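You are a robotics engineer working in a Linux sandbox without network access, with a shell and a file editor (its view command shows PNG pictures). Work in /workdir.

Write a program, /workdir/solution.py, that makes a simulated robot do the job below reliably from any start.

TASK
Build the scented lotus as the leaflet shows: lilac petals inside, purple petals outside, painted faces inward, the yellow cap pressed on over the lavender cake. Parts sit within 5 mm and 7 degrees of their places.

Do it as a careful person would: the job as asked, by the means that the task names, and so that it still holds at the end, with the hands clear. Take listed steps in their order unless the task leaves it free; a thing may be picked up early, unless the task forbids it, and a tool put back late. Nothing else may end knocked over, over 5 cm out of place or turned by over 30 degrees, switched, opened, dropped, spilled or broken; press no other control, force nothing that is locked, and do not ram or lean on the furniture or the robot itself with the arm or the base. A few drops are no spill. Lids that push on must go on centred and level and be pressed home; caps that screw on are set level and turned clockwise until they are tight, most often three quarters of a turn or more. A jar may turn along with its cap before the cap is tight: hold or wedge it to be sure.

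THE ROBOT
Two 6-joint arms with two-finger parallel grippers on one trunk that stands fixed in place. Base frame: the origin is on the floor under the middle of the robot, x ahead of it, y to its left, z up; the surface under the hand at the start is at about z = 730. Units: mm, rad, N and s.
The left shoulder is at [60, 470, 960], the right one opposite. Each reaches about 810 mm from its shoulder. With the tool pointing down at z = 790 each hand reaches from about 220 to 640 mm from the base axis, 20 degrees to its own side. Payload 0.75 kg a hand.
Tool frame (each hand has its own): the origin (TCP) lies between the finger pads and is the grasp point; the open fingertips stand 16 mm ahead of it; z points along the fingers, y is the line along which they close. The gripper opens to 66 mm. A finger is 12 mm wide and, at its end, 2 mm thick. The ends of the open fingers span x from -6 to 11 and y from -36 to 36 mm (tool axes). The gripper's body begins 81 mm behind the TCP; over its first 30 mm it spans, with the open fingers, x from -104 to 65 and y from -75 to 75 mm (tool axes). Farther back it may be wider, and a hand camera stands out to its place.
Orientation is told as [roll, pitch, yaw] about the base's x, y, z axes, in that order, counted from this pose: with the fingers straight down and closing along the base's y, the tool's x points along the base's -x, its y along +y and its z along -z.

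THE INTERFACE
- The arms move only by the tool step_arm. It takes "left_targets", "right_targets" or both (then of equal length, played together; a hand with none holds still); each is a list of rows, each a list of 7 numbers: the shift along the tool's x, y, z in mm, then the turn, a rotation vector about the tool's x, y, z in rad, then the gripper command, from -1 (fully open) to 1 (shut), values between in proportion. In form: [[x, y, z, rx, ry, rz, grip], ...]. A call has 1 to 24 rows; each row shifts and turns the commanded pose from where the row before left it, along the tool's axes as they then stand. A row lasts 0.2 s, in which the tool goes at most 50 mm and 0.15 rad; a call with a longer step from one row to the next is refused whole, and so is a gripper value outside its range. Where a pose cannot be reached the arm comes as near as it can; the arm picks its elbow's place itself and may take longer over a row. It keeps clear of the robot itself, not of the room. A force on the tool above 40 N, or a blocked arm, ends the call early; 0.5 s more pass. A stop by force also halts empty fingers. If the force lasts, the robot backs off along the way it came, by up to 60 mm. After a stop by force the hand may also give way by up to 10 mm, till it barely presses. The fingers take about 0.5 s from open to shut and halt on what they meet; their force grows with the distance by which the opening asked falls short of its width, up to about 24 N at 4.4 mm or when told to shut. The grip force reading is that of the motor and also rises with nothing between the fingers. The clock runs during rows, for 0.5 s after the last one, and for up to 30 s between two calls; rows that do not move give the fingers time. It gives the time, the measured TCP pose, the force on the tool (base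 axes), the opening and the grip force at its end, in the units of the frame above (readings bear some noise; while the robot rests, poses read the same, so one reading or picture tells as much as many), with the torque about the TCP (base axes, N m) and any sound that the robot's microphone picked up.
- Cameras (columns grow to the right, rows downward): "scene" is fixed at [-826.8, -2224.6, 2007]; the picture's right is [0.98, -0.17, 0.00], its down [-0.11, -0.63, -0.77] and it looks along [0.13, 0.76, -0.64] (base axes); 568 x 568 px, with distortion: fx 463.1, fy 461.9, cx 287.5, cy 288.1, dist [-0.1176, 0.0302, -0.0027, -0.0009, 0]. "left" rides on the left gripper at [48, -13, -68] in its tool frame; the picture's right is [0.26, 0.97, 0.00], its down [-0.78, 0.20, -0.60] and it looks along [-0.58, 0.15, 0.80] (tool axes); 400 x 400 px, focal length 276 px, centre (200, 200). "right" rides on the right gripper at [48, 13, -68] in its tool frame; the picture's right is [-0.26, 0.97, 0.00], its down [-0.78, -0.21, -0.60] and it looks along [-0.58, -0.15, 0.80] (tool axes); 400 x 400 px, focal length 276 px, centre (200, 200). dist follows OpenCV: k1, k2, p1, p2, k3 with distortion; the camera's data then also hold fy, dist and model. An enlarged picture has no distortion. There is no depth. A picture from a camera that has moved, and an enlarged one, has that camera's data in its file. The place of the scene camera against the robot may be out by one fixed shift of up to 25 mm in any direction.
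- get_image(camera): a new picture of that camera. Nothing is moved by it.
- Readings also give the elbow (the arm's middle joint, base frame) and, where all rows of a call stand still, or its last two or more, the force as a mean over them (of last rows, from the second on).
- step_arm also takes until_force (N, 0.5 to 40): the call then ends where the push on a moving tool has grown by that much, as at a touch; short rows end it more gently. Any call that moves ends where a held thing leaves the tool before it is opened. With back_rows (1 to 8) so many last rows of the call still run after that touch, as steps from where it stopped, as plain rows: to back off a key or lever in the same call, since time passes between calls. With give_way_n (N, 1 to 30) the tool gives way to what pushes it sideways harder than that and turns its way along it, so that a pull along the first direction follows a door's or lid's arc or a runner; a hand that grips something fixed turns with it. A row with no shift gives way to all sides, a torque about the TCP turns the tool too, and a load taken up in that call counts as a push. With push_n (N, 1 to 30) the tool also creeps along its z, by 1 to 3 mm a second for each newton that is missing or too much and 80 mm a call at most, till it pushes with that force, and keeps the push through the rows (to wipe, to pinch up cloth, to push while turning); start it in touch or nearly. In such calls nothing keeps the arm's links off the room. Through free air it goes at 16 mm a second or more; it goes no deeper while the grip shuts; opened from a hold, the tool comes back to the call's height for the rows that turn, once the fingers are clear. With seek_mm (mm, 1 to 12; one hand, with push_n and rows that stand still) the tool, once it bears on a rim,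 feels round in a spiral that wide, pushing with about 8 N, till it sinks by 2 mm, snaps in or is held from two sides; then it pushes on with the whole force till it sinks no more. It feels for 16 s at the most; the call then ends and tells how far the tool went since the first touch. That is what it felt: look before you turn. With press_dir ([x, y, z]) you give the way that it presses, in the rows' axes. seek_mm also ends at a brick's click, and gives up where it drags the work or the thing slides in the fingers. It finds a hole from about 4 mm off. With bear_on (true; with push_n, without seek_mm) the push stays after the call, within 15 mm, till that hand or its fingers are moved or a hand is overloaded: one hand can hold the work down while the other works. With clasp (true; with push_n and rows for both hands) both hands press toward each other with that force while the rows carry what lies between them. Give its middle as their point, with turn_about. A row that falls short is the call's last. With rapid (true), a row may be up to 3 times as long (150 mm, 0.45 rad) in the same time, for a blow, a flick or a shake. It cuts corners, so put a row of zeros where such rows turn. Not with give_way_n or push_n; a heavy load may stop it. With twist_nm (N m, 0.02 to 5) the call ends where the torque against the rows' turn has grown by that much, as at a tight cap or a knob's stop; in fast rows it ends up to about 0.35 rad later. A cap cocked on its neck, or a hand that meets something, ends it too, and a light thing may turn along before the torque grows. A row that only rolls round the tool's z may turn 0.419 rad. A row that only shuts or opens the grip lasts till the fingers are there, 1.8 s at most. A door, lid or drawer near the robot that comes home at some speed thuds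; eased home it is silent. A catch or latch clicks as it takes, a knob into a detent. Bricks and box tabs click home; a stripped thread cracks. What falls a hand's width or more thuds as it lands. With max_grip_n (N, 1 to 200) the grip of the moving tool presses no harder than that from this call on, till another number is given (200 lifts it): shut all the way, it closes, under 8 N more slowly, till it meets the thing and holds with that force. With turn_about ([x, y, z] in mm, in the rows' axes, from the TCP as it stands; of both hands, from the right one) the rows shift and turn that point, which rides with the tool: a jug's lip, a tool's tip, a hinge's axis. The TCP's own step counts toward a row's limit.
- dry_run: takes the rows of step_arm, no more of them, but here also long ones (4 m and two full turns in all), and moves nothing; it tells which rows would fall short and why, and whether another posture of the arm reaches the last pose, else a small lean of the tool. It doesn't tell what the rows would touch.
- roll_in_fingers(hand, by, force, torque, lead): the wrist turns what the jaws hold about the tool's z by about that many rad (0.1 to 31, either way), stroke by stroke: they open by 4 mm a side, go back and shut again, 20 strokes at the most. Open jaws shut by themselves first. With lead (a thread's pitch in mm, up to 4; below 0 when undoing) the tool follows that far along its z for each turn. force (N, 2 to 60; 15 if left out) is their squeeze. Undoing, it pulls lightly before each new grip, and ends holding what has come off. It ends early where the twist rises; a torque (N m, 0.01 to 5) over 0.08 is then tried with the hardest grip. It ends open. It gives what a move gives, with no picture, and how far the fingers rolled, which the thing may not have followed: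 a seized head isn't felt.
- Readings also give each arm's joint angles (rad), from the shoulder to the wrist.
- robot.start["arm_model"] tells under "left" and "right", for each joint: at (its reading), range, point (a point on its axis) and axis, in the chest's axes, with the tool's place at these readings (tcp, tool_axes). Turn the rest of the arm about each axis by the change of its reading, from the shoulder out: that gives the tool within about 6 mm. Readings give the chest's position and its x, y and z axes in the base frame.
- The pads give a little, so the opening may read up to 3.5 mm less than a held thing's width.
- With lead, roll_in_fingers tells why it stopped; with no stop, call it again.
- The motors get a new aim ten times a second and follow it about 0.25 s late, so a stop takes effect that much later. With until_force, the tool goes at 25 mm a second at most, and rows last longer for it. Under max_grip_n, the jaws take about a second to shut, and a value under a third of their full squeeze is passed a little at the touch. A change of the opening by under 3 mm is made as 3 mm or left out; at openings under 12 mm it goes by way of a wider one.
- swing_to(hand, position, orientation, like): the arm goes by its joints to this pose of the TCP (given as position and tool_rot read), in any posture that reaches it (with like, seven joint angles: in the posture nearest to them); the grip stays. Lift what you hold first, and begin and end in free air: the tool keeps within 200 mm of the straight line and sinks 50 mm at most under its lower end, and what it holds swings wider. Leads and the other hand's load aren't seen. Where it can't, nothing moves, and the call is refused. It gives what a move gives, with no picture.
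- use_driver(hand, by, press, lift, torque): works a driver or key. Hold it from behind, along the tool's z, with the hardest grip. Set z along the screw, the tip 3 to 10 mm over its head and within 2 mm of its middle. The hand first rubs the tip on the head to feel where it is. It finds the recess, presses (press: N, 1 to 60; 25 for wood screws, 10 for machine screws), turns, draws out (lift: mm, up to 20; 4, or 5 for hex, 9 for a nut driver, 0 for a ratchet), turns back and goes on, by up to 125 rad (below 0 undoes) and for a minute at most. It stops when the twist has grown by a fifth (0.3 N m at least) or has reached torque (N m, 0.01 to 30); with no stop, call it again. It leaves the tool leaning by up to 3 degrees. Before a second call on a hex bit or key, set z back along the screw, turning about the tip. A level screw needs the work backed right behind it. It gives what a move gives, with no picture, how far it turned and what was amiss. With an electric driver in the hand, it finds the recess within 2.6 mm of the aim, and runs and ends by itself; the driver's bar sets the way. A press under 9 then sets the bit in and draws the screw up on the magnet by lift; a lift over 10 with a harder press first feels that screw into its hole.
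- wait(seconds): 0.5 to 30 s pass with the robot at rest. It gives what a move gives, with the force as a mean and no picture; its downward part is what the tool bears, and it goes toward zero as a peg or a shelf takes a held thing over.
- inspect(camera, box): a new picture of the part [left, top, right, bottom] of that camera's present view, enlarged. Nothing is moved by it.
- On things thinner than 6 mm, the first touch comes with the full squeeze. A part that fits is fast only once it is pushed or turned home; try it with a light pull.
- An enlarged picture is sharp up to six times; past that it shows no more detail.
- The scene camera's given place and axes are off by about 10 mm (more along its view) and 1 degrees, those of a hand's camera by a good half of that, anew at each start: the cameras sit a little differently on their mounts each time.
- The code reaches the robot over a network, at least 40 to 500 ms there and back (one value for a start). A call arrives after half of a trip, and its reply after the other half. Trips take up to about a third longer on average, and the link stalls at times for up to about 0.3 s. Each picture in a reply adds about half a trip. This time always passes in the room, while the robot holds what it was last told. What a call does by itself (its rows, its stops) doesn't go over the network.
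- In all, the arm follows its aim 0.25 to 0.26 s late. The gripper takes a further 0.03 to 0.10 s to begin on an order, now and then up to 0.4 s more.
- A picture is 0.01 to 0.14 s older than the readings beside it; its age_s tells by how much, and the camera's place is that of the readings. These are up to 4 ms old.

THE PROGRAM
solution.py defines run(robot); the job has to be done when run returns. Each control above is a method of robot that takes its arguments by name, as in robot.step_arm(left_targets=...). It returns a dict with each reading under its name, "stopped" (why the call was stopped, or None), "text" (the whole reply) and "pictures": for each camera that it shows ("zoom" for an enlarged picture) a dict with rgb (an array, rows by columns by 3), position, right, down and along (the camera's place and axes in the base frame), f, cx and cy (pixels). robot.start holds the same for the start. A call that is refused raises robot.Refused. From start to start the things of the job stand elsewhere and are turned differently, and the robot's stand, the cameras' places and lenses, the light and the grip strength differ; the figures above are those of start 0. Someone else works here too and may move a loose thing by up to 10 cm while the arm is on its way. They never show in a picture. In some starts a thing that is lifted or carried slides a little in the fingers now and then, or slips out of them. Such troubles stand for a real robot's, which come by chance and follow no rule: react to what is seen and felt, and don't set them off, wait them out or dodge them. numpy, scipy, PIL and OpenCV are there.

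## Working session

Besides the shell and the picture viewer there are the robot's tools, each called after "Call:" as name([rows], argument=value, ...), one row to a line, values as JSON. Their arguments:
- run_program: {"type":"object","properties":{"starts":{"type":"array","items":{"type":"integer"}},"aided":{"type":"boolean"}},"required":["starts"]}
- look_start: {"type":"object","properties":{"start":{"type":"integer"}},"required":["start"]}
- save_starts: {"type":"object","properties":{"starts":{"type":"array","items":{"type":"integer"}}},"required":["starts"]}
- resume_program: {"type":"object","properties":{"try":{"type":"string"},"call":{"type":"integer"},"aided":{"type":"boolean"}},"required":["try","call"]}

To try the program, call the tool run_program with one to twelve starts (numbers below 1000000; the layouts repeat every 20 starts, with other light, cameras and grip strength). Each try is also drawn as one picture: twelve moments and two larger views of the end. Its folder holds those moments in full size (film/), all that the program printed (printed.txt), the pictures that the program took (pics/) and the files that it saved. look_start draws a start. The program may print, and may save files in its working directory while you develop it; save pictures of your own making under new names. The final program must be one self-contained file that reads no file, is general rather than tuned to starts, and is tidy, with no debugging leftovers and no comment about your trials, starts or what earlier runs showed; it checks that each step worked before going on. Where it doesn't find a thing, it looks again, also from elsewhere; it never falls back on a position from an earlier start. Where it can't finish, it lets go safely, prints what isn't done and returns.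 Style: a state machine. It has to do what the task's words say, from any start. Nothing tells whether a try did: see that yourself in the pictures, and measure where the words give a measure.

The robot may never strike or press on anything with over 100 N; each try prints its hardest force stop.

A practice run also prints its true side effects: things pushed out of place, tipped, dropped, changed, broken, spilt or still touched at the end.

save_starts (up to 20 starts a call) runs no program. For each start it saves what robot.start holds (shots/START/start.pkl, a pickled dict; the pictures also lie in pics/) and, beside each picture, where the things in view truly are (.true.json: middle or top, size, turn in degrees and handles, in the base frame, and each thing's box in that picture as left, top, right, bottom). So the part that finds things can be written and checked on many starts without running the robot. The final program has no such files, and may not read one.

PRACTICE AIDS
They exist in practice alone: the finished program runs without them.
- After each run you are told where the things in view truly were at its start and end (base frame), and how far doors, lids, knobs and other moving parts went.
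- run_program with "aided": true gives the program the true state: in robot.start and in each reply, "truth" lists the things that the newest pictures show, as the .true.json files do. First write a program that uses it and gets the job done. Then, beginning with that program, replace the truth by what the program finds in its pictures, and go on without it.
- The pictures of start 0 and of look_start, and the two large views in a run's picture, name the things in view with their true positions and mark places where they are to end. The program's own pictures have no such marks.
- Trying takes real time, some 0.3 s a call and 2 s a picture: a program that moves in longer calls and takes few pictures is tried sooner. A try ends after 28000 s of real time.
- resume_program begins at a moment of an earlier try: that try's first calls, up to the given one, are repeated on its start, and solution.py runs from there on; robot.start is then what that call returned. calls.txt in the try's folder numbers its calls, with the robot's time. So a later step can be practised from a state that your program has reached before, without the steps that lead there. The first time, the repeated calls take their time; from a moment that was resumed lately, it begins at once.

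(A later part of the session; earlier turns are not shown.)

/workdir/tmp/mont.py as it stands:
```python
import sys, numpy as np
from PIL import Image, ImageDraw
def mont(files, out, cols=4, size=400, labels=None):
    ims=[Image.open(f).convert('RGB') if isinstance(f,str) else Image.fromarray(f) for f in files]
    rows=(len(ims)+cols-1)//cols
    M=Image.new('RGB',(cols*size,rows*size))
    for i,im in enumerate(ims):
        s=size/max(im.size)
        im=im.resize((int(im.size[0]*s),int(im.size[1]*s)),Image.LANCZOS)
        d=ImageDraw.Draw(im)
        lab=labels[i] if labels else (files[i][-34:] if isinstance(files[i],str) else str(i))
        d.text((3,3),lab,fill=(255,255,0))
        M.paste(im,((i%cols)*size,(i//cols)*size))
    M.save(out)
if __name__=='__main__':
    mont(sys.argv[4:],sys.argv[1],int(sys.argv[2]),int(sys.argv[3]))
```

Call:
run_program(starts=[0], aided=true)

```text
start 0: the program ran to its end; ended at 8 s after 13 calls; force stops 0; side effects: none; picture: runs/003_start0/film.png
truly, at the start (base frame, mm): scent cup middle [455.0, 189.0, 752.0], turned 164.0 degrees; lavender cake middle [514.0, 219.0, 754.0], turned 73.0 degrees; lilac petal middle [308.0, 255.0, 810.0], turned -90.0 degrees; lilac petal middle [368.0, 292.0, 810.0], turned -90.0 degrees; lilac petal middle [428.0, 329.0, 810.0], turned -90.0 degrees; lilac petal middle [488.0, 366.0, 810.0], turned -90.0 degrees; lilac petal middle [548.0, 403.0, 810.0], turned -90.0 degrees; purple petal middle [301.0, -195.0, 825.0], turned -90.0 degrees; purple petal middle [361.0, -232.0, 825.0], turned -90.0 degrees; purple petal middle [421.0, -269.0, 825.0], turned -90.0 degrees; purple petal middle [481.0, -306.0, 825.0], turned -90.0 degrees; purple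 petal middle [541.0, -343.0, 825.0], turned -90.0 degrees; flower heart cap middle [329.0, -321.0, 754.0], turned -47.0 degrees; lotus base middle [465.0, 30.0, 764.0], turned -90.0 degrees; grey craft board middle [430.0, 30.0, 744.0], turned -90.0 degrees
truly, at the end (base frame, mm): scent cup middle [455.0, 189.0, 752.0], turned 164.0 degrees; lavender cake middle [514.0, 219.0, 754.0], turned 73.0 degrees; lilac petal middle [308.0, 255.0, 810.0], turned -90.0 degrees; lilac petal middle [368.0, 292.0, 810.0], turned -90.0 degrees; lilac petal middle [428.0, 329.0, 810.0], turned -90.0 degrees; lilac petal middle [488.0, 366.0, 810.0], turned -90.0 degrees; lilac petal middle [548.0, 403.0, 810.0], turned -90.0 degrees; purple petal middle [301.0, -195.0, 825.0], turned -90.0 degrees; purple petal middle [361.0, -232.0, 825.0], turned -90.0 degrees; purple petal middle [421.0, -269.0, 825.0], turned -90.0 degrees; purple petal middle [481.0, -306.0, 825.0], turned -90.0 degrees; purple petal middle [541.0, -343.0, 825.0], turned -90.0 degrees; flower heart cap middle [329.0, -321.0, 754.0], turned -47.0 degrees; lotus base middle [465.0, 30.0, 764.0], turned -90.0 degrees; grey craft board middle [430.0, 30.0, 744.0], turned -90.0 degrees; scented lotus leaflet middle [731.0, 67.0, 863.0], turned -87.0 degrees
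: None, 'left_position': None, 'left_tool_rot': None} ['zoom']
move right [450, 20, 1060] [0, -0.2, 0.2] time: 4.7
left_position: [341.7, 398.6, 1077.0]
left_tool_rot: [-0.002, 0.012, 0.0]
left_wrist_force: [5.5, -2.2, 3.4]
left_torque: [0.1, 0.12, -0.03]
left_grip_width: 65.9
left_grasp_force: 0.2
left_joint angles: [0.246, -0.218, 0.0, 1.752, 0.003, 1.62, 0.244]
left_elbow: [52.8, 471.9, 1265.9]
right_position: [447.4, 20.1, 1005.1]
right_tool_rot: [0.003, -0.44, 0.201]
right_wrist_force: [-3.4, -3.9, -0.4]
right_torque: [0.11, -0.16, 0.02]
right_grip_width: 65.9
right_grasp_force: 0.0
right_joint angles: [0.998, 0.965, 0.0, 0.25, -0.305, 1.604, 0.735]
right_elbow: [212.0, -233.8, 1081.9]
right hand out of reach, approached as far as the arm can: row 1 (row 1: the arm is stretched; short by 17.0 mm and 0.07 rad)
right joints allow a turn about the tool's z of: [2.269, -3.665]
chest position: [0.1, 0.1, 960.0]
chest axes: [[1.0, 0.0, 0.0], [0.0, 1.0, 0.0], [0.0, 0.0, 1.0]] {'time': 4.7, 'stopped': None, 'right_position': [447.4, 20.1, 1005.1], 'right_tool_rot': [0.003, -0.44, 0.201], 'left_position': [341.7, 398.6, 1077.0], 'left_tool_rot': [-0.002, 0.012, 0.0]} []
img  {'time': None, 'stopped': None, 'right_position': None, 'right_tool_rot': None, 'left_position': None, 'left_tool_rot': None} ['right']
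zoom  {'time': None, 'stopped': None, 'right_position': None, 'right_tool_rot': None, 'left_position': None, 'left_tool_rot': None} ['zoom']
move right [480, 20, 900] [0, 0, 0]  {'time': 5.9, 'stopped': None, 'right_position': [448.4, 19.6, 994.2], 'right_tool_rot': [-0.002, -0.422, 0.195], 'left_position': [341.6, 398.7, 1076.9], 'left_tool_rot': [-0.002, 0.012, 0.0]} []
img  {'time': None, 'stopped': None, 'right_position': None, 'right_tool_rot': None, 'left_position': None, 'left_tool_rot': None} ['right']
zoom  {'time': None, 'stopped': None, 'right_position': None, 'right_tool_rot': None, 'left_position': None, 'left_tool_rot': None} ['zoom']
move right [480, 20, 920] [0, 0.3, 0]  {'time': 7.2, 'stopped': None, 'right_position': [448.4, 18.6, 999.5], 'right_tool_rot': [0.005, -0.423, 0.192], 'left_position': [341.5, 398.7, 1076.9], 'left_tool_rot': [-0.002, 0.012, 0.0]} []
img  {'time': None, 'stopped': None, 'right_position': None, 'right_tool_rot': None, 'left_position': None, 'left_tool_rot': None} ['right']
zoom  {'time': None, 'stopped': None, 'right_position': None, 'right_tool_rot': None, 'left_position': None, 'left_tool_rot': None} ['zoom']
```

```bash
cd /workdir; ls -R runs/003_start0 | head -70; cat runs/003_start0/calls.txt; cat runs/003_start0/printed.txt | cut -c1-600 | tail -120;  python3 tmp/mont.py tmp/m.png 3 530 runs/003_start0/pics/*[0-9]_right.png runs/003_start0/pics/*zoom*.png
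```

```text
runs/003_start0:
calls.txt
film
film.png
log.pkl
pics
printed.txt
solution.py

runs/003_start0/film:
00_0s.png
01_0s.png
02_0s.png
03_6s.png
04_6s.png
05_6s.png
06_6s.png
07_6s.png
08_6s.png
09_8s.png
10_8s.png
11_8s.png

runs/003_start0/pics:
000_left.json
000_left.png
000_right.json
000_right.png
000_scene.json
000_scene.png
003_right.json
003_right.png
004_zoom.json
004_zoom.png
006_right.json
006_right.png
007_zoom.json
007_zoom.png
010_right.json
010_right.png
011_zoom.json
011_zoom.png
013_right.json
013_right.png
014_zoom.json
014_zoom.png
1 1.6 s step_arm
2 3.6 s step_arm
3 3.7 s get_image
4 3.9 s inspect
5 4.7 s step_arm
6 4.8 s get_image
7 5.0 s inspect
8 5.9 s step_arm
9 6.0 s get_image
10 6.1 s inspect
11 7.2 s step_arm
12 7.3 s get_image
13 7.5 s inspect
[{'name': 'scent cup', 'centre': [455.0, 189.0, 752.0], 'size': [42.0, 42.0, 26.0], 'yaw': 164.0, 'tilt': 0, 'foot_top_z': [739.0, 765.0]}, {'name': 'lavender cake', 'centre': [514.0, 219.0, 754.0], 'size': [30.0, 30.0, 30.0], 'yaw': 73.0, 'tilt': 0, 'foot_top_z': [739.0, 769.0]}, {'name': 'lilac petal', 'centre': [308.0, 255.0, 810.0], 'size': [43.0, 4.0, 134.0], 'yaw': -90.0, 'tilt': 2, 'foot_top_z': [743.0, 877.0]}, {'name': 'lilac petal', 'centre': [368.0, 292.0, 810.0], 'size': [43.0, 4.0, 134.0], 'yaw': -90.0, 'tilt': 2, 'foot_top_z': [743.0, 877.0]}, {'name': 'lilac petal', 'centre': [4
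move left [340, 400, 1080] [0, 0, 0] time: 1.6
left_position: [342.1, 397.0, 1077.4]
left_tool_rot: [0.0, 0.014, -0.002]
left_wrist_force: [5.9, -2.3, 2.1]
left_torque: [0.06, 0.13, -0.02]
left_grip_width: 65.9
left_grasp_force: 0.1
left_joint angles: [0.251, -0.215, 0.0, 1.747, 0.003, 1.621, 0.248]
left_elbow: [54.1, 470.8, 1266.0]
right_position: [276.3, -87.7, 1085.7]
right_tool_rot: [-0.012, 0.007, 0.003]
right_wrist_force: [-2.0, -3.7, -2.8]
right_torque: [0.18, -0.03, 0.0]
right_grip_width: 65.9
right_grasp_force: 0.0
right_joint angles: [1.056, 0.307, 0.0, 1.072, 0.0, 1.777, 1.051]
right_elbow: [133.1, -341.9, 1228.0]
left joints allow a turn about the tool's z of: [3.142, -2.793]
chest position: [0.1, 0.1, 960.0]
chest axes: [[1.0, 0.0, 0.0], [0.0, 1.0, 0.0], [0.0, 0.0, 1.0]] {'time': 1.6, 'stopped': None, 'right_position': [276.3, -87.7, 1085.7], 'right_tool_rot': [-0.012, 0.007, 0.003], 'left_position': [342.1, 397.0, 1077.4], 'left_tool_rot': [0.0, 0.014, -0.002]} []
move right [450, 20, 1000] [0, -0.45, 0.2] time: 3.6
left_position: [341.9, 398.5, 1077.1]
left_tool_rot: [-0.002, 0.012, 0.0]
left_wrist_force: [5.6, -2.0, 2.4]
left_torque: [0.1, 0.15, 0.02]
left_grip_width: 65.9
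left_grasp_force: 0.1
left_joint angles: [0.246, -0.218, 0.0, 1.752, 0.003, 1.62, 0.244]
left_elbow: [54.1, 471.9, 1266.0]
right_position: [446.8, 20.2, 1002.6]
right_tool_rot: [0.007, -0.444, 0.198]
right_wrist_force: [-6.1, -10.9, -3.2]
right_torque: [0.12, -0.03, 0.04]
right_grip_width: 65.9
right_grasp_force: 0.0
right_joint angles: [1.0, 0.911, 0.0, 0.37, -0.307, 1.539, 0.759]
right_elbow: [208.0, -239.9, 1097.0]
right joints allow a turn about the tool's z of: [2.269, -3.665]
chest position: [0.1, 0.1, 960.0]
chest axes: [[1.0, 0.0, 0.0], [0.0, 1.0, 0.0], [0.0, 0.0, 1.0]] {'time': 3.6, 'stopped': None, 'right_position': [446.8, 20.2, 1002.6], 'right_tool_rot': [0.007, -0.444, 0.198], 'left_position': [341.9, 398.5, 1077.1], 'left_tool_rot': [-0.002, 0.012, 0.0]} []
img taken {'time': None, 'stopped': None, 'right_position': None, 'right_tool_rot': None, 'left_position': None, 'left_tool_rot': None} ['right']
zoom 1.67 times; it has an f, cx and cy of its own {'time': None, 'stopped': None, 'right_position': None, 'right_tool_rot': None, 'left_position': None, 'left_tool_rot': None} ['zoom']
move right [450, 20, 1060] [0, -0.2, 0.2] time: 4.7
left_position: [341.7, 398.6, 1077.0]
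left_tool_rot: [-0.002, 0.012, 0.0]
left_wrist_force: [5.5, -2.2, 3.4]
left_torque: [0.1, 0.12, -0.03]
left_grip_width: 65.9
left_grasp_force: 0.2
left_joint angles: [0.246, -0.218, 0.0, 1.752, 0.003, 1.62, 0.244]
left_elbow: [52.8, 471.9, 1265.9]
right_position: [447.4, 20.1, 1005.1]
right_tool_rot: [0.003, -0.44, 0.201]
right_wrist_force: [-3.4, -3.9, -0.4]
right_torque: [0.11, -0.16, 0.02]
right_grip_width: 65.9
right_grasp_force: 0.0
right_joint angles: [0.998, 0.965, 0.0, 0.25, -0.305, 1.604, 0.735]
right_elbow: [212.0, -233.8, 1081.9]
right hand out of reach, approached as far as the arm can: row 1 (row 1: the arm is stretched; short by 17.0 mm and 0.07 rad)
right joints allow a turn about the tool's z of: [2.269, -3.665]
chest position: [0.1, 0.1, 960.0]
chest axes: [[1.0, 0.0, 0.0], [0.0, 1.0, 0.0], [0.0, 0.0, 1.0]] {'time': 4.7, 'stopped': None, 'right_position': [447.4, 20.1, 1005.1], 'right_tool_rot': [0.003, -0.44, 0.201], 'left_position': [341.7, 398.6, 1077.0], 'left_tool_rot': [-0.002, 0.012, 0.0]} []
img  {'time': None, 'stopped': None, 'right_position': None, 'right_tool_rot': None, 'left_position': None, 'left_tool_rot': None} ['right']
zoom  {'time': None, 'stopped': None, 'right_position': None, 'right_tool_rot': None, 'left_position': None, 'left_tool_rot': None} ['zoom']
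move right [480, 20, 900] [0, 0, 0]  {'time': 5.9, 'stopped': None, 'right_position': [448.4, 19.6, 994.2], 'right_tool_rot': [-0.002, -0.422, 0.195], 'left_position': [341.6, 398.7, 1076.9], 'left_tool_rot': [-0.002, 0.012, 0.0]} []
img  {'time': None, 'stopped': None, 'right_position': None, 'right_tool_rot': None, 'left_position': None, 'left_tool_rot': None} ['right']
zoom  {'time': None, 'stopped': None, 'right_position': None, 'right_tool_rot': None, 'left_position': None, 'left_tool_rot': None} ['zoom']
move right [480, 20, 920] [0, 0.3, 0]  {'time': 7.2, 'stopped': None, 'right_position': [448.4, 18.6, 999.5], 'right_tool_rot': [0.005, -0.423, 0.192], 'left_position': [341.5, 398.7, 1076.9], 'left_tool_rot': [-0.002, 0.012, 0.0]} []
img  {'time': None, 'stopped': None, 'right_position': None, 'right_tool_rot': None, 'left_position': None, 'left_tool_rot': None} ['right']
zoom  {'time': None, 'stopped': None, 'right_position': None, 'right_tool_rot': None, 'left_position': None, 'left_tool_rot': None} ['zoom']
```

View /workdir/tmp/m.png

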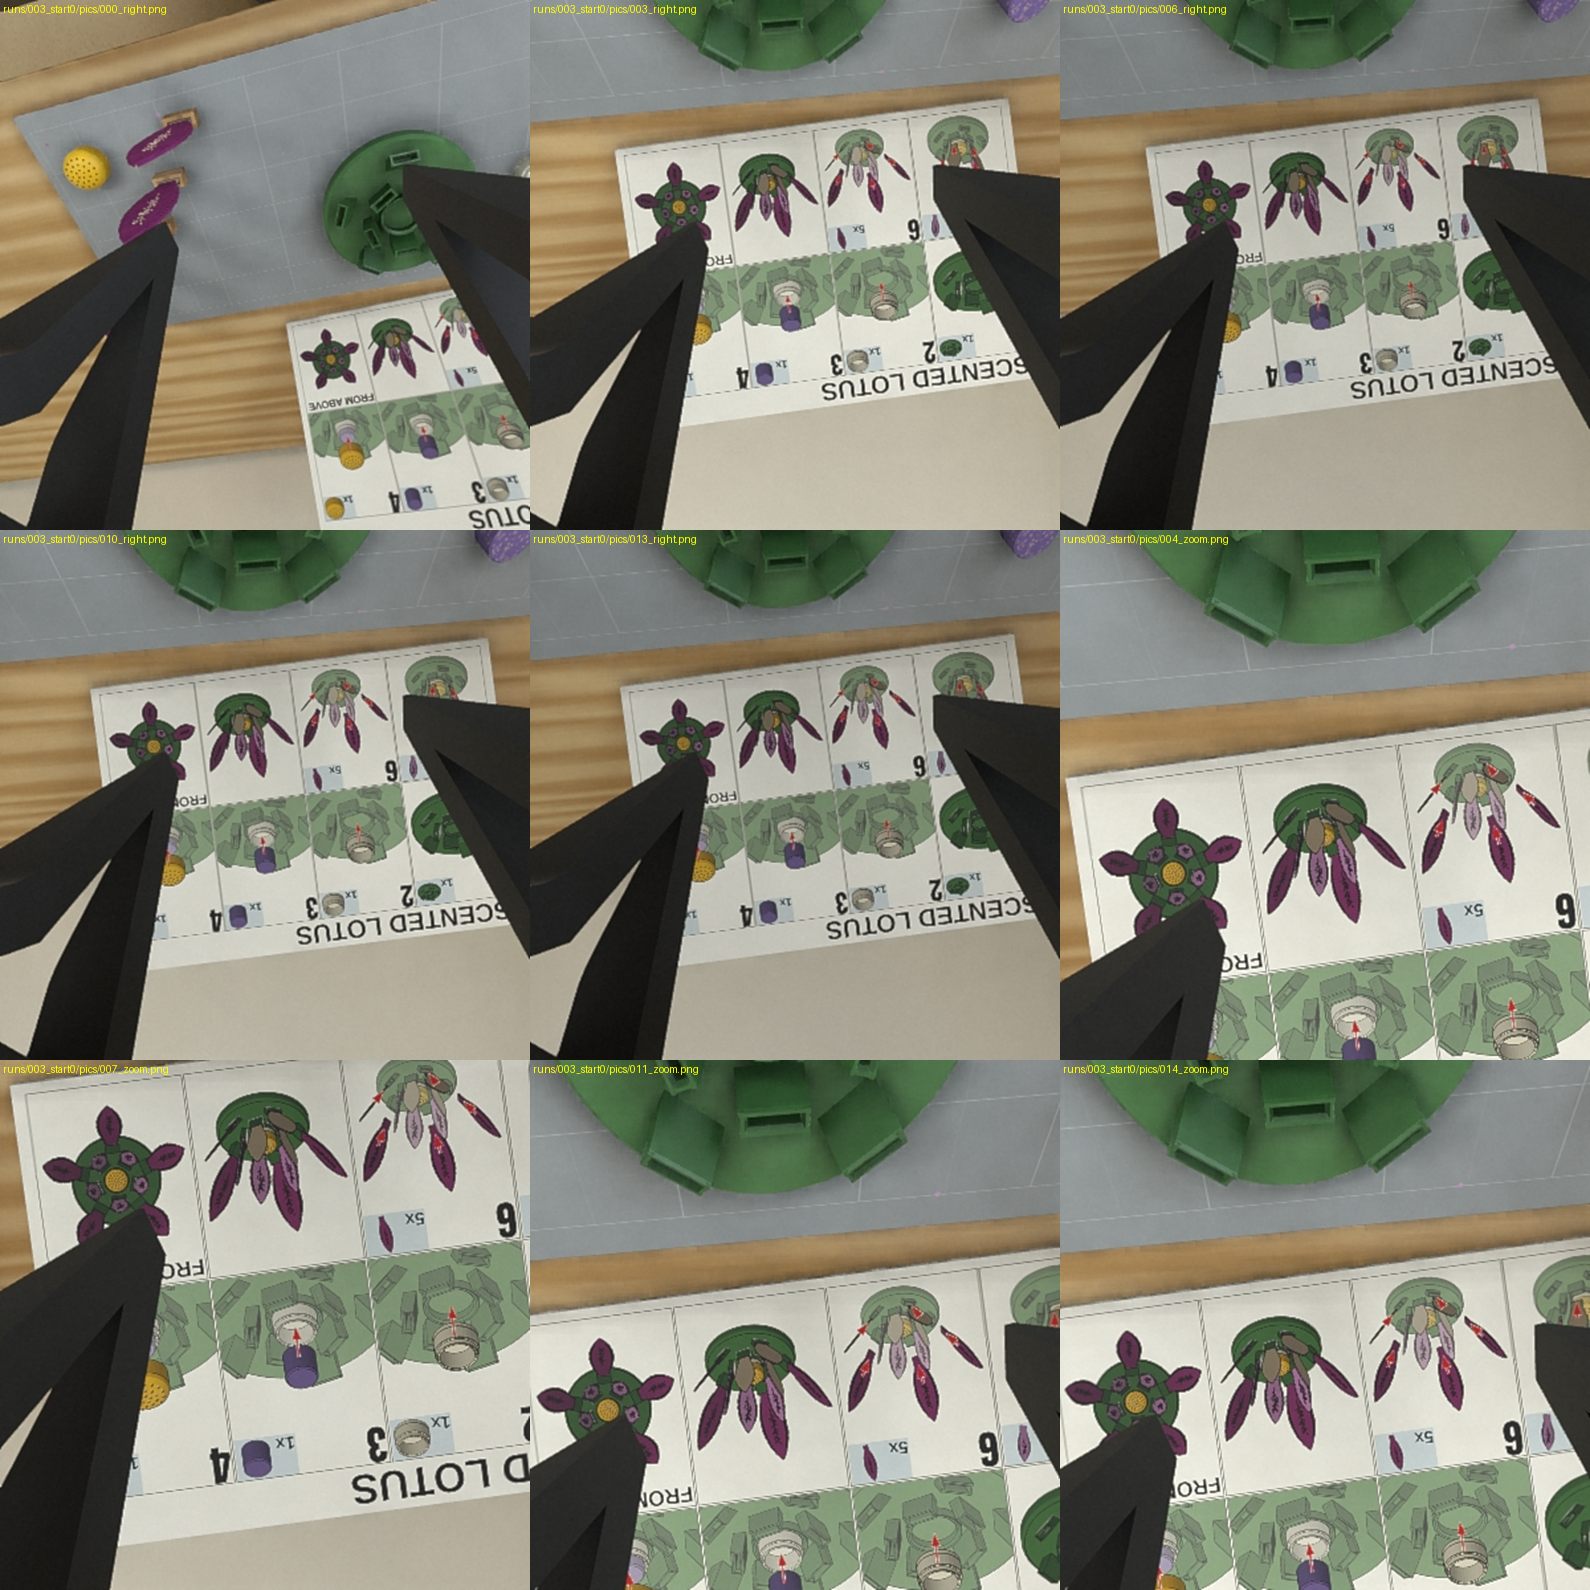

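View /workdir/runs/003_start0/film.png

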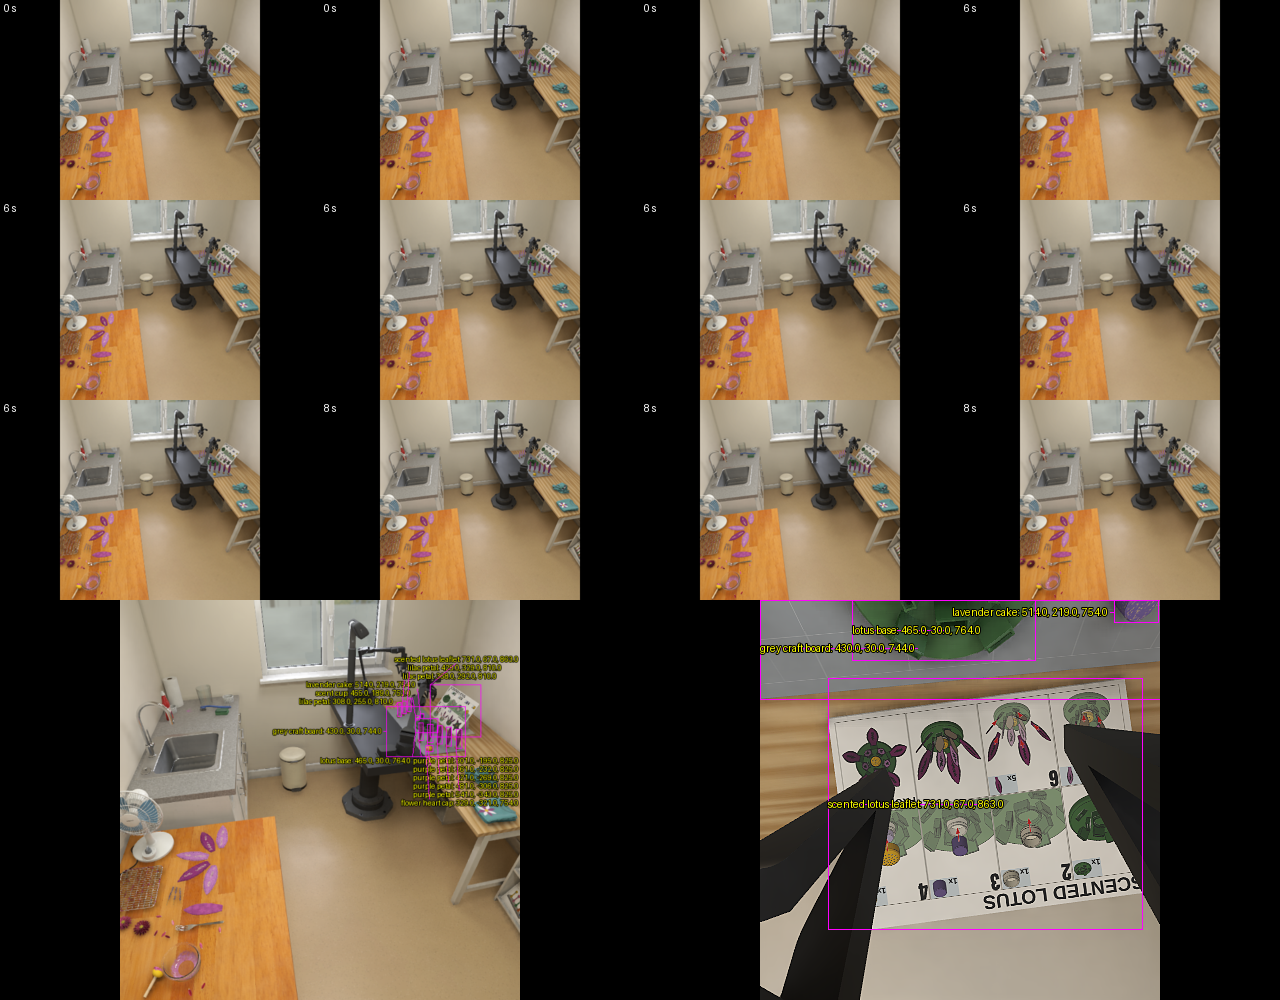

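```bash
cd /workdir; cat runs/003_start0/pics/004_zoom.json; python3 -c "
import pickle
L=pickle.load(open('runs/003_start0/log.pkl','rb'))
for t,r in L[1:4]+L[7:8]:
    print(t,[k for k in r], r['text'] if 'move' in t else '')
    for k,p in r['pictures'].items(): print(k,{a:(b if a!='rgb' else b.shape) for a,b in p.items()})
    print(r.get('truth'))
from PIL import Image
print(Image.open('runs/003_start0/film/11_8s.png').size)
"
```

```text
{"position": [375.3, 17.6, 1043.1], "right": [0.0332, 0.9926, 0.1168], "down": [0.4751, -0.1185, 0.8719], "along": [0.8793, 0.0265, -0.4755], "f": 459.6, "cx": 233.3, "cy": 333.3, "age_s": 0.126}move right [450, 20, 1000] [0, -0.45, 0.2] ['stopped', 'text', 'time', 'left_position', 'left_tool_rot', 'left_wrist_force', 'left_torque', 'left_grip_width', 'left_grasp_force', 'left_joint angles', 'left_elbow', 'right_position', 'right_tool_rot', 'right_wrist_force', 'right_torque', 'right_grip_width', 'right_grasp_force', 'right_joint angles', 'right_elbow', "right joints allow a turn about the tool's z of", 'chest position', 'chest axes', 'truth', 'pictures'] time: 3.6
left_position: [341.9, 398.5, 1077.1]
left_tool_rot: [-0.002, 0.012, 0.0]
left_wrist_force: [5.6, -2.0, 2.4]
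left_torque: [0.1, 0.15, 0.02]
left_grip_width: 65.9
left_grasp_force: 0.1
left_joint angles: [0.246, -0.218, 0.0, 1.752, 0.003, 1.62, 0.244]
left_elbow: [54.1, 471.9, 1266.0]
right_position: [446.8, 20.2, 1002.6]
right_tool_rot: [0.007, -0.444, 0.198]
right_wrist_force: [-6.1, -10.9, -3.2]
right_torque: [0.12, -0.03, 0.04]
right_grip_width: 65.9
right_grasp_force: 0.0
right_joint angles: [1.0, 0.911, 0.0, 0.37, -0.307, 1.539, 0.759]
right_elbow: [208.0, -239.9, 1097.0]
right joints allow a turn about the tool's z of: [2.269, -3.665]
chest position: [0.1, 0.1, 960.0]
chest axes: [[1.0, 0.0, 0.0], [0.0, 1.0, 0.0], [0.0, 0.0, 1.0]]
[{'name': 'scent cup', 'centre': [455.0, 189.0, 752.0], 'size': [42.0, 42.0, 26.0], 'yaw': 164.0, 'tilt': 0, 'foot_top_z': [739.0, 765.0]}, {'name': 'lavender cake', 'centre': [514.0, 219.0, 754.0], 'size': [30.0, 30.0, 30.0], 'yaw': 73.0, 'tilt': 0, 'foot_top_z': [739.0, 769.0]}, {'name': 'lilac petal', 'centre': [308.0, 255.0, 810.0], 'size': [43.0, 4.0, 134.0], 'yaw': -90.0, 'tilt': 2, 'foot_top_z': [743.0, 877.0]}, {'name': 'lilac petal', 'centre': [368.0, 292.0, 810.0], 'size': [43.0, 4.0, 134.0], 'yaw': -90.0, 'tilt': 2, 'foot_top_z': [743.0, 877.0]}, {'name': 'lilac petal', 'centre': [428.0, 329.0, 810.0], 'size': [43.0, 4.0, 134.0], 'yaw': -90.0, 'tilt': 2, 'foot_top_z': [743.0, 877.0]}, {'name': 'lilac petal', 'centre': [488.0, 366.0, 810.0], 'size': [43.0, 4.0, 134.0], 'yaw': -90.0, 'tilt': 2, 'foot_top_z': [743.0, 877.0]}, {'name': 'lilac petal', 'centre': [548.0, 403.0, 810.0], 'size': [43.0, 4.0, 134.0], 'yaw': -90.0, 'tilt': 2, 'foot_top_z': [743.0, 877.0]}, {'name': 'purple petal', 'centre': [301.0, -195.0, 825.0], 'size': [54.0, 4.0, 164.0], 'yaw': -90.0, 'tilt': 3, 'foot_top_z': [743.0, 907.0]}, {'name': 'purple petal', 'centre':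 [361.0, -232.0, 825.0], 'size': [54.0, 4.0, 164.0], 'yaw': -90.0, 'tilt': 3, 'foot_top_z': [743.0, 907.0]}, {'name': 'purple petal', 'centre': [421.0, -269.0, 825.0], 'size': [54.0, 4.0, 164.0], 'yaw': -90.0, 'tilt': 3, 'foot_top_z': [743.0, 907.0]}, {'name': 'purple petal', 'centre': [481.0, -306.0, 825.0], 'size': [54.0, 4.0, 164.0], 'yaw': -90.0, 'tilt': 3, 'foot_top_z': [743.0, 907.0]}, {'name': 'purple petal', 'centre': [541.0, -343.0, 825.0], 'size': [54.0, 4.0, 164.0], 'yaw': -90.0, 'tilt': 3, 'foot_top_z': [743.0, 907.0]}, {'name': 'flower heart cap', 'centre': [329.0, -321.0, 754.0], 'size': [47.0, 47.0, 30.0], 'yaw': -47.0, 'tilt': 0, 'foot_top_z': [739.0, 769.0]}, {'name': 'lotus base', 'centre': [465.0, 30.0, 764.0], 'size': [184.0, 184.0, 50.0], 'yaw': -90.0, 'tilt': 0, 'foot_top_z': [739.0, 789.0]}, {'name': 'grey craft board', 'centre': [430.0, 30.0, 744.0], 'size': [820.0, 340.0, 29.0], 'yaw': -90.0, 'tilt': 0, 'foot_top_z': [730.0, 759.0]}, {'name': 'scented lotus leaflet', 'centre': [731.0, 67.0, 863.0], 'size': [420.0, 193.0, 265.0], 'yaw': -87.0, 'tilt': 0, 'foot_top_z': [730.0, 995.0]}]
img ['stopped', 'text', 'taken', 'truth', 'pictures'] 
right {'position': array([ 375.1,   17.4, 1043.2]), 'right': array([0.0334, 0.9927, 0.1162]), 'down': array([ 0.4758, -0.118 ,  0.8716]), 'along': array([ 0.8789,  0.0262, -0.4763]), 'f': 275.8, 'cx': 200.0, 'cy': 200.0, 'age_s': 0.099, 'rgb': (400, 400, 3)}
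[{'name': 'scent cup', 'centre': [455.0, 189.0, 752.0], 'size': [42.0, 42.0, 26.0], 'yaw': 164.0, 'tilt': 0, 'foot_top_z': [739.0, 765.0]}, {'name': 'lavender cake', 'centre': [514.0, 219.0, 754.0], 'size': [30.0, 30.0, 30.0], 'yaw': 73.0, 'tilt': 0, 'foot_top_z': [739.0, 769.0]}, {'name': 'lilac petal', 'centre': [308.0, 255.0, 810.0], 'size': [43.0, 4.0, 134.0], 'yaw': -90.0, 'tilt': 2, 'foot_top_z': [743.0, 877.0]}, {'name': 'lilac petal', 'centre': [368.0, 292.0, 810.0], 'size': [43.0, 4.0, 134.0], 'yaw': -90.0, 'tilt': 2, 'foot_top_z': [743.0, 877.0]}, {'name': 'lilac petal', 'centre': [428.0, 329.0, 810.0], 'size': [43.0, 4.0, 134.0], 'yaw': -90.0, 'tilt': 2, 'foot_top_z': [743.0, 877.0]}, {'name': 'lilac petal', 'centre': [488.0, 366.0, 810.0], 'size': [43.0, 4.0, 134.0], 'yaw': -90.0, 'tilt': 2, 'foot_top_z': [743.0, 877.0]}, {'name': 'lilac petal', 'centre': [548.0, 403.0, 810.0], 'size': [43.0, 4.0, 134.0], 'yaw': -90.0, 'tilt': 2, 'foot_top_z': [743.0, 877.0]}, {'name': 'purple petal', 'centre': [301.0, -195.0, 825.0], 'size': [54.0, 4.0, 164.0], 'yaw': -90.0, 'tilt': 3, 'foot_top_z': [743.0, 907.0]}, {'name': 'purple petal', 'centre': [361.0, -232.0, 825.0], 'size': [54.0, 4.0, 164.0], 'yaw': -90.0, 'tilt': 3, 'foot_top_z': [743.0, 907.0]}, {'name': 'purple petal', 'centre': [421.0, -269.0, 825.0], 'size': [54.0, 4.0, 164.0], 'yaw': -90.0, 'tilt': 3, 'foot_top_z': [743.0, 907.0]}, {'name': 'purple petal', 'centre': [481.0, -306.0, 825.0], 'size': [54.0, 4.0, 164.0], 'yaw': -90.0, 'tilt': 3, 'foot_top_z': [743.0, 907.0]}, {'name': 'purple petal', 'centre': [541.0, -343.0, 825.0], 'size': [54.0, 4.0, 164.0], 'yaw': -90.0, 'tilt': 3, 'foot_top_z': [743.0, 907.0]}, {'name': 'flower heart cap', 'centre': [329.0, -321.0, 754.0], 'size': [47.0, 47.0, 30.0], 'yaw': -47.0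, 'tilt': 0, 'foot_top_z': [739.0, 769.0]}, {'name': 'lotus base', 'centre': [465.0, 30.0, 764.0], 'size': [184.0, 184.0, 50.0], 'yaw': -90.0, 'tilt': 0, 'foot_top_z': [739.0, 789.0]}, {'name': 'grey craft board', 'centre': [430.0, 30.0, 744.0], 'size': [820.0, 340.0, 29.0], 'yaw': -90.0, 'tilt': 0, 'foot_top_z': [730.0, 759.0]}, {'name': 'scented lotus leaflet', 'centre': [731.0, 67.0, 863.0], 'size': [420.0, 193.0, 265.0], 'yaw': -87.0, 'tilt': 0, 'foot_top_z': [730.0, 995.0]}]
zoom ['stopped', 'text', '1.67 times; it has an f, cx and cy of its own', 'truth', 'pictures'] 
zoom {'position': array([ 375.3,   17.6, 1043.1]), 'right': array([0.0332, 0.9926, 0.1168]), 'down': array([ 0.4751, -0.1185,  0.8719]), 'along': array([ 0.8793,  0.0265, -0.4755]), 'f': 459.6, 'cx': 233.3, 'cy': 333.3, 'age_s': 0.126, 'rgb': (400, 400, 3)}
[{'name': 'scent cup', 'centre': [455.0, 189.0, 752.0], 'size': [42.0, 42.0, 26.0], 'yaw': 164.0, 'tilt': 0, 'foot_top_z': [739.0, 765.0]}, {'name': 'lavender cake', 'centre': [514.0, 219.0, 754.0], 'size': [30.0, 30.0, 30.0], 'yaw': 73.0, 'tilt': 0, 'foot_top_z': [739.0, 769.0]}, {'name': 'lilac petal', 'centre': [308.0, 255.0, 810.0], 'size': [43.0, 4.0, 134.0], 'yaw': -90.0, 'tilt': 2, 'foot_top_z': [743.0, 877.0]}, {'name': 'lilac petal', 'centre': [368.0, 292.0, 810.0], 'size': [43.0, 4.0, 134.0], 'yaw': -90.0, 'tilt': 2, 'foot_top_z': [743.0, 877.0]}, {'name': 'lilac petal', 'centre': [428.0, 329.0, 810.0], 'size': [43.0, 4.0, 134.0], 'yaw': -90.0, 'tilt': 2, 'foot_top_z': [743.0, 877.0]}, {'name': 'lilac petal', 'centre': [488.0, 366.0, 810.0], 'size': [43.0, 4.0, 134.0], 'yaw': -90.0, 'tilt': 2, 'foot_top_z': [743.0, 877.0]}, {'name': 'lilac petal', 'centre': [548.0, 403.0, 810.0], 'size': [43.0, 4.0, 134.0], 'yaw': -90.0, 'tilt': 2, 'foot_top_z':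 [743.0, 877.0]}, {'name': 'purple petal', 'centre': [301.0, -195.0, 825.0], 'size': [54.0, 4.0, 164.0], 'yaw': -90.0, 'tilt': 3, 'foot_top_z': [743.0, 907.0]}, {'name': 'purple petal', 'centre': [361.0, -232.0, 825.0], 'size': [54.0, 4.0, 164.0], 'yaw': -90.0, 'tilt': 3, 'foot_top_z': [743.0, 907.0]}, {'name': 'purple petal', 'centre': [421.0, -269.0, 825.0], 'size': [54.0, 4.0, 164.0], 'yaw': -90.0, 'tilt': 3, 'foot_top_z': [743.0, 907.0]}, {'name': 'purple petal', 'centre': [481.0, -306.0, 825.0], 'size': [54.0, 4.0, 164.0], 'yaw': -90.0, 'tilt': 3, 'foot_top_z': [743.0, 907.0]}, {'name': 'purple petal', 'centre': [541.0, -343.0, 825.0], 'size': [54.0, 4.0, 164.0], 'yaw': -90.0, 'tilt': 3, 'foot_top_z': [743.0, 907.0]}, {'name': 'flower heart cap', 'centre': [329.0, -321.0, 754.0], 'size': [47.0, 47.0, 30.0], 'yaw': -47.0, 'tilt': 0, 'foot_top_z': [739.0, 769.0]}, {'name': 'lotus base', 'centre': [465.0, 30.0, 764.0], 'size': [184.0, 184.0, 50.0], 'yaw': -90.0, 'tilt': 0, 'foot_top_z': [739.0, 789.0]}, {'name': 'grey craft board', 'centre': [430.0, 30.0, 744.0], 'size': [820.0, 340.0, 29.0], 'yaw': -90.0, 'tilt': 0, 'foot_top_z': [730.0, 759.0]}, {'name': 'scented lotus leaflet', 'centre': [731.0, 67.0, 863.0], 'size': [420.0, 193.0, 265.0], 'yaw': -87.0, 'tilt': 0, 'foot_top_z': [730.0, 995.0]}]
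move right [480, 20, 900] [0, 0, 0] ['stopped', 'text', 'time', 'left_position', 'left_tool_rot', 'left_wrist_force', 'left_torque', 'left_grip_width', 'left_grasp_force', 'left_joint angles', 'left_elbow', 'right_position', 'right_tool_rot', 'right_wrist_force', 'right_torque', 'right_grip_width', 'right_grasp_force', 'right_joint angles', 'right_elbow', 'right hand out of reach, approached as far as the arm can', "right joints allow a turn about the tool's z of", 'chest position', 'chest axes', 'truth', 'pictures'] time: 5.9
left_position: [341.6, 398.7, 1076.9]
left_tool_rot: [-0.002, 0.012, 0.0]
left_wrist_force: [5.4, -2.2, 2.5]
left_torque: [0.06, 0.13, 0.01]
left_grip_width: 65.9
left_grasp_force: 0.0
left_joint angles: [0.246, -0.218, 0.0, 1.752, 0.003, 1.62, 0.244]
left_elbow: [52.8, 471.9, 1265.9]
right_position: [448.4, 19.6, 994.2]
right_tool_rot: [-0.002, -0.422, 0.195]
right_wrist_force: [2.5, 2.6, 0.9]
right_torque: [-0.18, 0.05, -0.03]
right_grip_width: 65.9
right_grasp_force: 0.0
right_joint angles: [0.995, 0.974, 0.0, 0.269, -0.3, 1.597, 0.745]
right_elbow: [212.9, -234.1, 1080.0]
right hand out of reach, approached as far as the arm can: row 1 (row 1: the arm is stretched; short by 18.0 mm and 0.087 rad)
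right joints allow a turn about the tool's z of: [2.269, -3.665]
chest position: [0.1, 0.1, 960.0]
chest axes: [[1.0, 0.0, 0.0], [0.0, 1.0, 0.0], [0.0, 0.0, 1.0]]
[{'name': 'scent cup', 'centre': [455.0, 189.0, 752.0], 'size': [42.0, 42.0, 26.0], 'yaw': 164.0, 'tilt': 0, 'foot_top_z': [739.0, 765.0]}, {'name': 'lavender cake', 'centre': [514.0, 219.0, 754.0], 'size': [30.0, 30.0, 30.0], 'yaw': 73.0, 'tilt': 0, 'foot_top_z': [739.0, 769.0]}, {'name': 'lilac petal', 'centre': [308.0, 255.0, 810.0], 'size': [43.0, 4.0, 134.0], 'yaw': -90.0, 'tilt': 2, 'foot_top_z': [743.0, 877.0]}, {'name': 'lilac petal', 'centre': [368.0, 292.0, 810.0], 'size': [43.0, 4.0, 134.0], 'yaw': -90.0, 'tilt': 2, 'foot_top_z': [743.0, 877.0]}, {'name': 'lilac petal', 'centre': [428.0, 329.0, 810.0], 'size': [43.0, 4.0, 134.0], 'yaw': -90.0, 'tilt': 2, 'foot_top_z': [743.0, 877.0]}, {'name': 'lilac petal', 'centre': [488.0, 366.0, 810.0], 'size': [43.0, 4.0, 134.0], 'yaw': -90.0, 'tilt': 2, 'foot_top_z': [743.0, 877.0]}, {'name': 'lilac petal', 'centre': [548.0, 403.0, 810.0], 'size': [43.0, 4.0, 134.0], 'yaw': -90.0, 'tilt': 2, 'foot_top_z': [743.0, 877.0]}, {'name': 'purple petal', 'centre': [301.0, -195.0, 825.0], 'size': [54.0, 4.0, 164.0], 'yaw': -90.0, 'tilt': 3, 'foot_top_z': [743.0, 907.0]}, {'name': 'purple petal', 'centre': [361.0, -232.0, 825.0], 'size': [54.0, 4.0, 164.0], 'yaw': -90.0, 'tilt': 3, 'foot_top_z': [743.0, 907.0]}, {'name': 'purple petal', 'centre': [421.0, -269.0, 825.0], 'size': [54.0, 4.0, 164.0], 'yaw': -90.0, 'tilt': 3, 'foot_top_z': [743.0, 907.0]}, {'name': 'purple petal', 'centre': [481.0, -306.0, 825.0], 'size': [54.0, 4.0, 164.0], 'yaw': -90.0, 'tilt': 3, 'foot_top_z': [743.0, 907.0]}, {'name': 'purple petal', 'centre': [541.0, -343.0, 825.0], 'size': [54.0, 4.0,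 164.0], 'yaw': -90.0, 'tilt': 3, 'foot_top_z': [743.0, 907.0]}, {'name': 'flower heart cap', 'centre': [329.0, -321.0, 754.0], 'size': [47.0, 47.0, 30.0], 'yaw': -47.0, 'tilt': 0, 'foot_top_z': [739.0, 769.0]}, {'name': 'lotus base', 'centre': [465.0, 30.0, 764.0], 'size': [184.0, 184.0, 50.0], 'yaw': -90.0, 'tilt': 0, 'foot_top_z': [739.0, 789.0]}, {'name': 'grey craft board', 'centre': [430.0, 30.0, 744.0], 'size': [820.0, 340.0, 29.0], 'yaw': -90.0, 'tilt': 0, 'foot_top_z': [730.0, 759.0]}, {'name': 'scented lotus leaflet', 'centre': [731.0, 67.0, 863.0], 'size': [420.0, 193.0, 265.0], 'yaw': -87.0, 'tilt': 0, 'foot_top_z': [730.0, 995.0]}]
(640, 400)
```

```bash
mkdir -p /workdir/dev; cd /workdir/dev; cat > kin.py <<'E'
import numpy as np
from scipy.spatial.transform import Rotation as Rot
R0=np.diag([-1.,1.,-1.])
def Rx(a): c,s=np.cos(a),np.sin(a); return np.array([[1,0,0],[0,c,-s],[0,s,c]])
def Ry(a): c,s=np.cos(a),np.sin(a); return np.array([[c,0,s],[0,1,0],[-s,0,c]])
def Rz(a): c,s=np.cos(a),np.sin(a); return np.array([[c,-s,0],[s,c,0],[0,0,1]])
def rot_of(rpy): return Rot.from_euler('xyz',rpy).as_matrix()@R0
def rpy_of(R): return Rot.from_matrix(R@R0).as_euler('xyz')
def rv(R): return Rot.from_matrix(R).as_rotvec()
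def ex(v): return Rot.from_rotvec(v).as_matrix()
SH={'left':np.array([60,470,960.]),'right':np.array([60,-470,960.])}
SG={'left':-1,'right':1}
LU=np.hypot(59.55,300); AU=np.arctan2(59.55,300); LF=300.; LT=199.7
LO=np.array([-3.054,-1.815,0.035,-3.054,-1.8326,-3.054]); HI=np.array([3.054,1.2217,3.1067,3.054,2.199,3.054])
def q6(q): return np.array(q,float)[[0,1,3,4,5,6]]
def q7(q): return [float(x) for x in (q[0],q[1],0,q[2],q[3],q[4],q[5])]
def fk(hand,q):
    s=SG[hand]; A=Rz(s*q[0]); F=A@Ry(q[1]+q[2])
    W=SH[hand]+A@Ry(q[1]+AU)[:,2]*LU+F[:,2]*LF
    R=F@Rz(s*q[3])@Ry(q[4])@Rz(s*q[5])
    return W+R[:,2]*LT,R
def ik(hand,p,R):
    s=SG[hand]; W=np.asarray(p)-R[:,2]*LT-SH[hand]
    d=np.linalg.norm(W); c=(d*d-LU*LU-LF*LF)/(2*LU*LF)
    if abs(c)>1: return []
    e=np.arccos(c); az=np.arctan2(W[1],W[0])
    q2=np.arctan2(np.hypot(W[0],W[1]),W[2])-np.arctan2(LF*np.sin(e),LU+LF*c)-AU
    q4=e+AU
    M=(Rz(az)@Ry(q2+q4)).T@R
    b=np.arccos(np.clip(M[2,2],-1,1)); a=np.arctan2(M[1,2],M[0,2]); g=np.arctan2(M[2,1],-M[2,0])
    w=lambda x:(x+np.pi)%(2*np.pi)-np.pi
    out=[]
    for aa,bb,gg in ((a,b,g),(w(a+np.pi),-b,w(g+np.pi))):
        q=np.array([s*az,q2,q4,s*aa,bb,s*gg])
        if (q>=LO).all() and (q<=HI).all(): out.append(q)
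    return out
E
cat > ../tmp/t.py <<'E'
import sys; sys.path.insert(0,'/workdir/dev')
from kin import *
import pickle
L=pickle.load(open('/workdir/runs/003_start0/log.pkl','rb'))
for t,r in L:
    if 'move' in t:
        for h in ('left','right'):
            q=q6(r[h+'_joint angles']); p,R=fk(h,q)
            print(h,(R.T@(p-r[h+'_position'])).round(1),rv(R.T@rot_of(r[h+'_tool_rot'])).round(3),[x.round(3) for x in ik(h,r[h+'_position'],rot_of(r[h+'_tool_rot']))][:1],q)
for s in range(20):
    d=pickle.load(open(f'/workdir/shots/{s}/start.pkl','rb'))
    for h in ('left','right'):
        P=d['pictures'][h]; R=rot_of(d[h+'_tool_rot']); C=np.array([P['right'],P['down'],P['along']]).T
        if s<8: print(s,h,(R.T@(P['position']-d[h+'_position'])).round(1),np.degrees(rv(R.T@C)).round(1),P['f'],P['cx'],P['rgb'].shape,[k for k in P if k in('dist','model')], d['arm_model'][h]['point'][1])
E
python3 ../tmp/t.py
```

```text
left [-0.3 -0.  -0.4] [-0.     0.002 -0.001] [array([ 0.251, -0.215,  1.748,  0.003,  1.622,  0.249])] [ 0.251 -0.215  1.747  0.003  1.621  0.248]
right [ 0.1 -0.2  0.2] [-0.001 -0.     0.002] [array([1.056, 0.308, 1.07 , 0.   , 1.778, 1.053])] [1.056 0.307 1.072 0.    1.777 1.051]
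left [ 0.2  0.2 -0. ] [ 0.002 -0.001 -0.002] [array([ 0.245, -0.218,  1.752,  0.005,  1.619,  0.245])] [ 0.246 -0.218  1.752  0.003  1.62   0.244]
right [0.4 0.2 0.4] [ 0.001 -0.002  0.001] [array([ 1.   ,  0.909,  0.372, -0.309,  1.538,  0.76 ])] [ 1.     0.911  0.37  -0.307  1.539  0.759]
left [ 0.   0.1 -0.1] [ 0.002 -0.001 -0.002] [array([ 0.245, -0.219,  1.753,  0.005,  1.618,  0.245])] [ 0.246 -0.218  1.752  0.003  1.62   0.244]
right [-0.2  0.  -0.5] [ 0.003 -0.001  0.001] [array([ 0.999,  0.966,  0.251, -0.308,  1.604,  0.737])] [ 0.998  0.965  0.25  -0.305  1.604  0.735]
left [-0.1 -0.  -0.2] [ 0.002 -0.001 -0.002] [array([ 0.245, -0.219,  1.754,  0.005,  1.618,  0.245])] [ 0.246 -0.218  1.752  0.003  1.62   0.244]
right [0.4 0.1 0.4] [-0.001 -0.001  0.002] [array([ 0.995,  0.972,  0.271, -0.3  ,  1.595,  0.746])] [ 0.995  0.974  0.269 -0.3    1.597  0.745]
left [0.2 0.  0.4] [ 0.003 -0.003 -0.002] [array([ 0.245, -0.219,  1.754,  0.005,  1.618,  0.245])] [ 0.246 -0.218  1.754  0.003  1.62   0.244]
right [0.4 0.4 0.2] [ 0.    -0.001  0.   ] [array([ 0.992,  0.974,  0.248, -0.296,  1.61 ,  0.741])] [ 0.993  0.974  0.25  -0.295  1.609  0.742]
0 left [ 47.6 -12.7 -67.9] [-31.  -24.   72.6] 275.8 200.0 (400, 400, 3) [] [60.0, 470.0, 0.0]
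0 right [ 46.8  11.3 -67.8] [-25.6 -33.5 100.8] 275.8 200.0 (400, 400, 3) [] [60.0, -470.0, 0.0]
1 left [ 47.7 -12.7 -68.3] [-31.2 -23.9  72.4] 275.8 200.0 (400, 400, 3) [] [60.0, 470.0, 0.0]
1 right [ 46.4  11.9 -68.1] [-25.7 -33.2 100.8] 275.8 200.0 (400, 400, 3) [] [60.0, -470.0, 0.0]
2 left [ 47.8 -12.6 -68.2] [-31.1 -24.1  72.4] 275.8 200.0 (400, 400, 3) [] [60.0, 470.0, 0.0]
2 right [ 45.4  11.5 -66.3] [-25.7 -33.5 100.8] 275.8 200.0 (400, 400, 3) [] [60.0, -470.0, 0.0]
3 left [ 47.5 -12.5 -68.1] [-31.1 -24.1  72.5] 275.8 200.0 (400, 400, 3) [] [60.0, 470.0, 0.0]
3 right [ 48.7  13.3 -67.9] [-25.7 -33.4 100.8] 275.8 200.0 (400, 400, 3) [] [60.0, -470.0, 0.0]
4 left [ 47.8 -12.2 -68.4] [-31.2 -24.1  72.4] 275.8 200.0 (400, 400, 3) [] [60.0, 470.0, 0.0]
4 right [ 47.6  11.4 -67.5] [-25.9 -33.4 100.8] 275.8 200.0 (400, 400, 3) [] [60.0, -470.0, 0.0]
5 left [ 47.4 -12.7 -67.7] [-31.2 -24.   72.4] 275.8 200.0 (400, 400, 3) [] [60.0, 470.0, 0.0]
5 right [ 48.2  11.8 -68. ] [-25.7 -33.4 100.9] 275.8 200.0 (400, 400, 3) [] [60.0, -470.0, 0.0]
6 left [ 47.6 -12.3 -68.3] [-31.1 -23.9  72.5] 275.8 200.0 (400, 400, 3) [] [60.0, 470.0, 0.0]
6 right [ 46.6  12.8 -67.7] [-25.7 -33.4 100.9] 275.8 200.0 (400, 400, 3) [] [60.0, -470.0, 0.0]
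7 left [ 47.5 -12.7 -68.2] [-31.  -24.1  72.4] 275.8 200.0 (400, 400, 3) [] [60.0, 470.0, 0.0]
7 right [ 46.8  12.6 -67.9] [-25.7 -33.4 100.8] 275.8 200.0 (400, 400, 3) [] [60.0, -470.0, 0.0]
```

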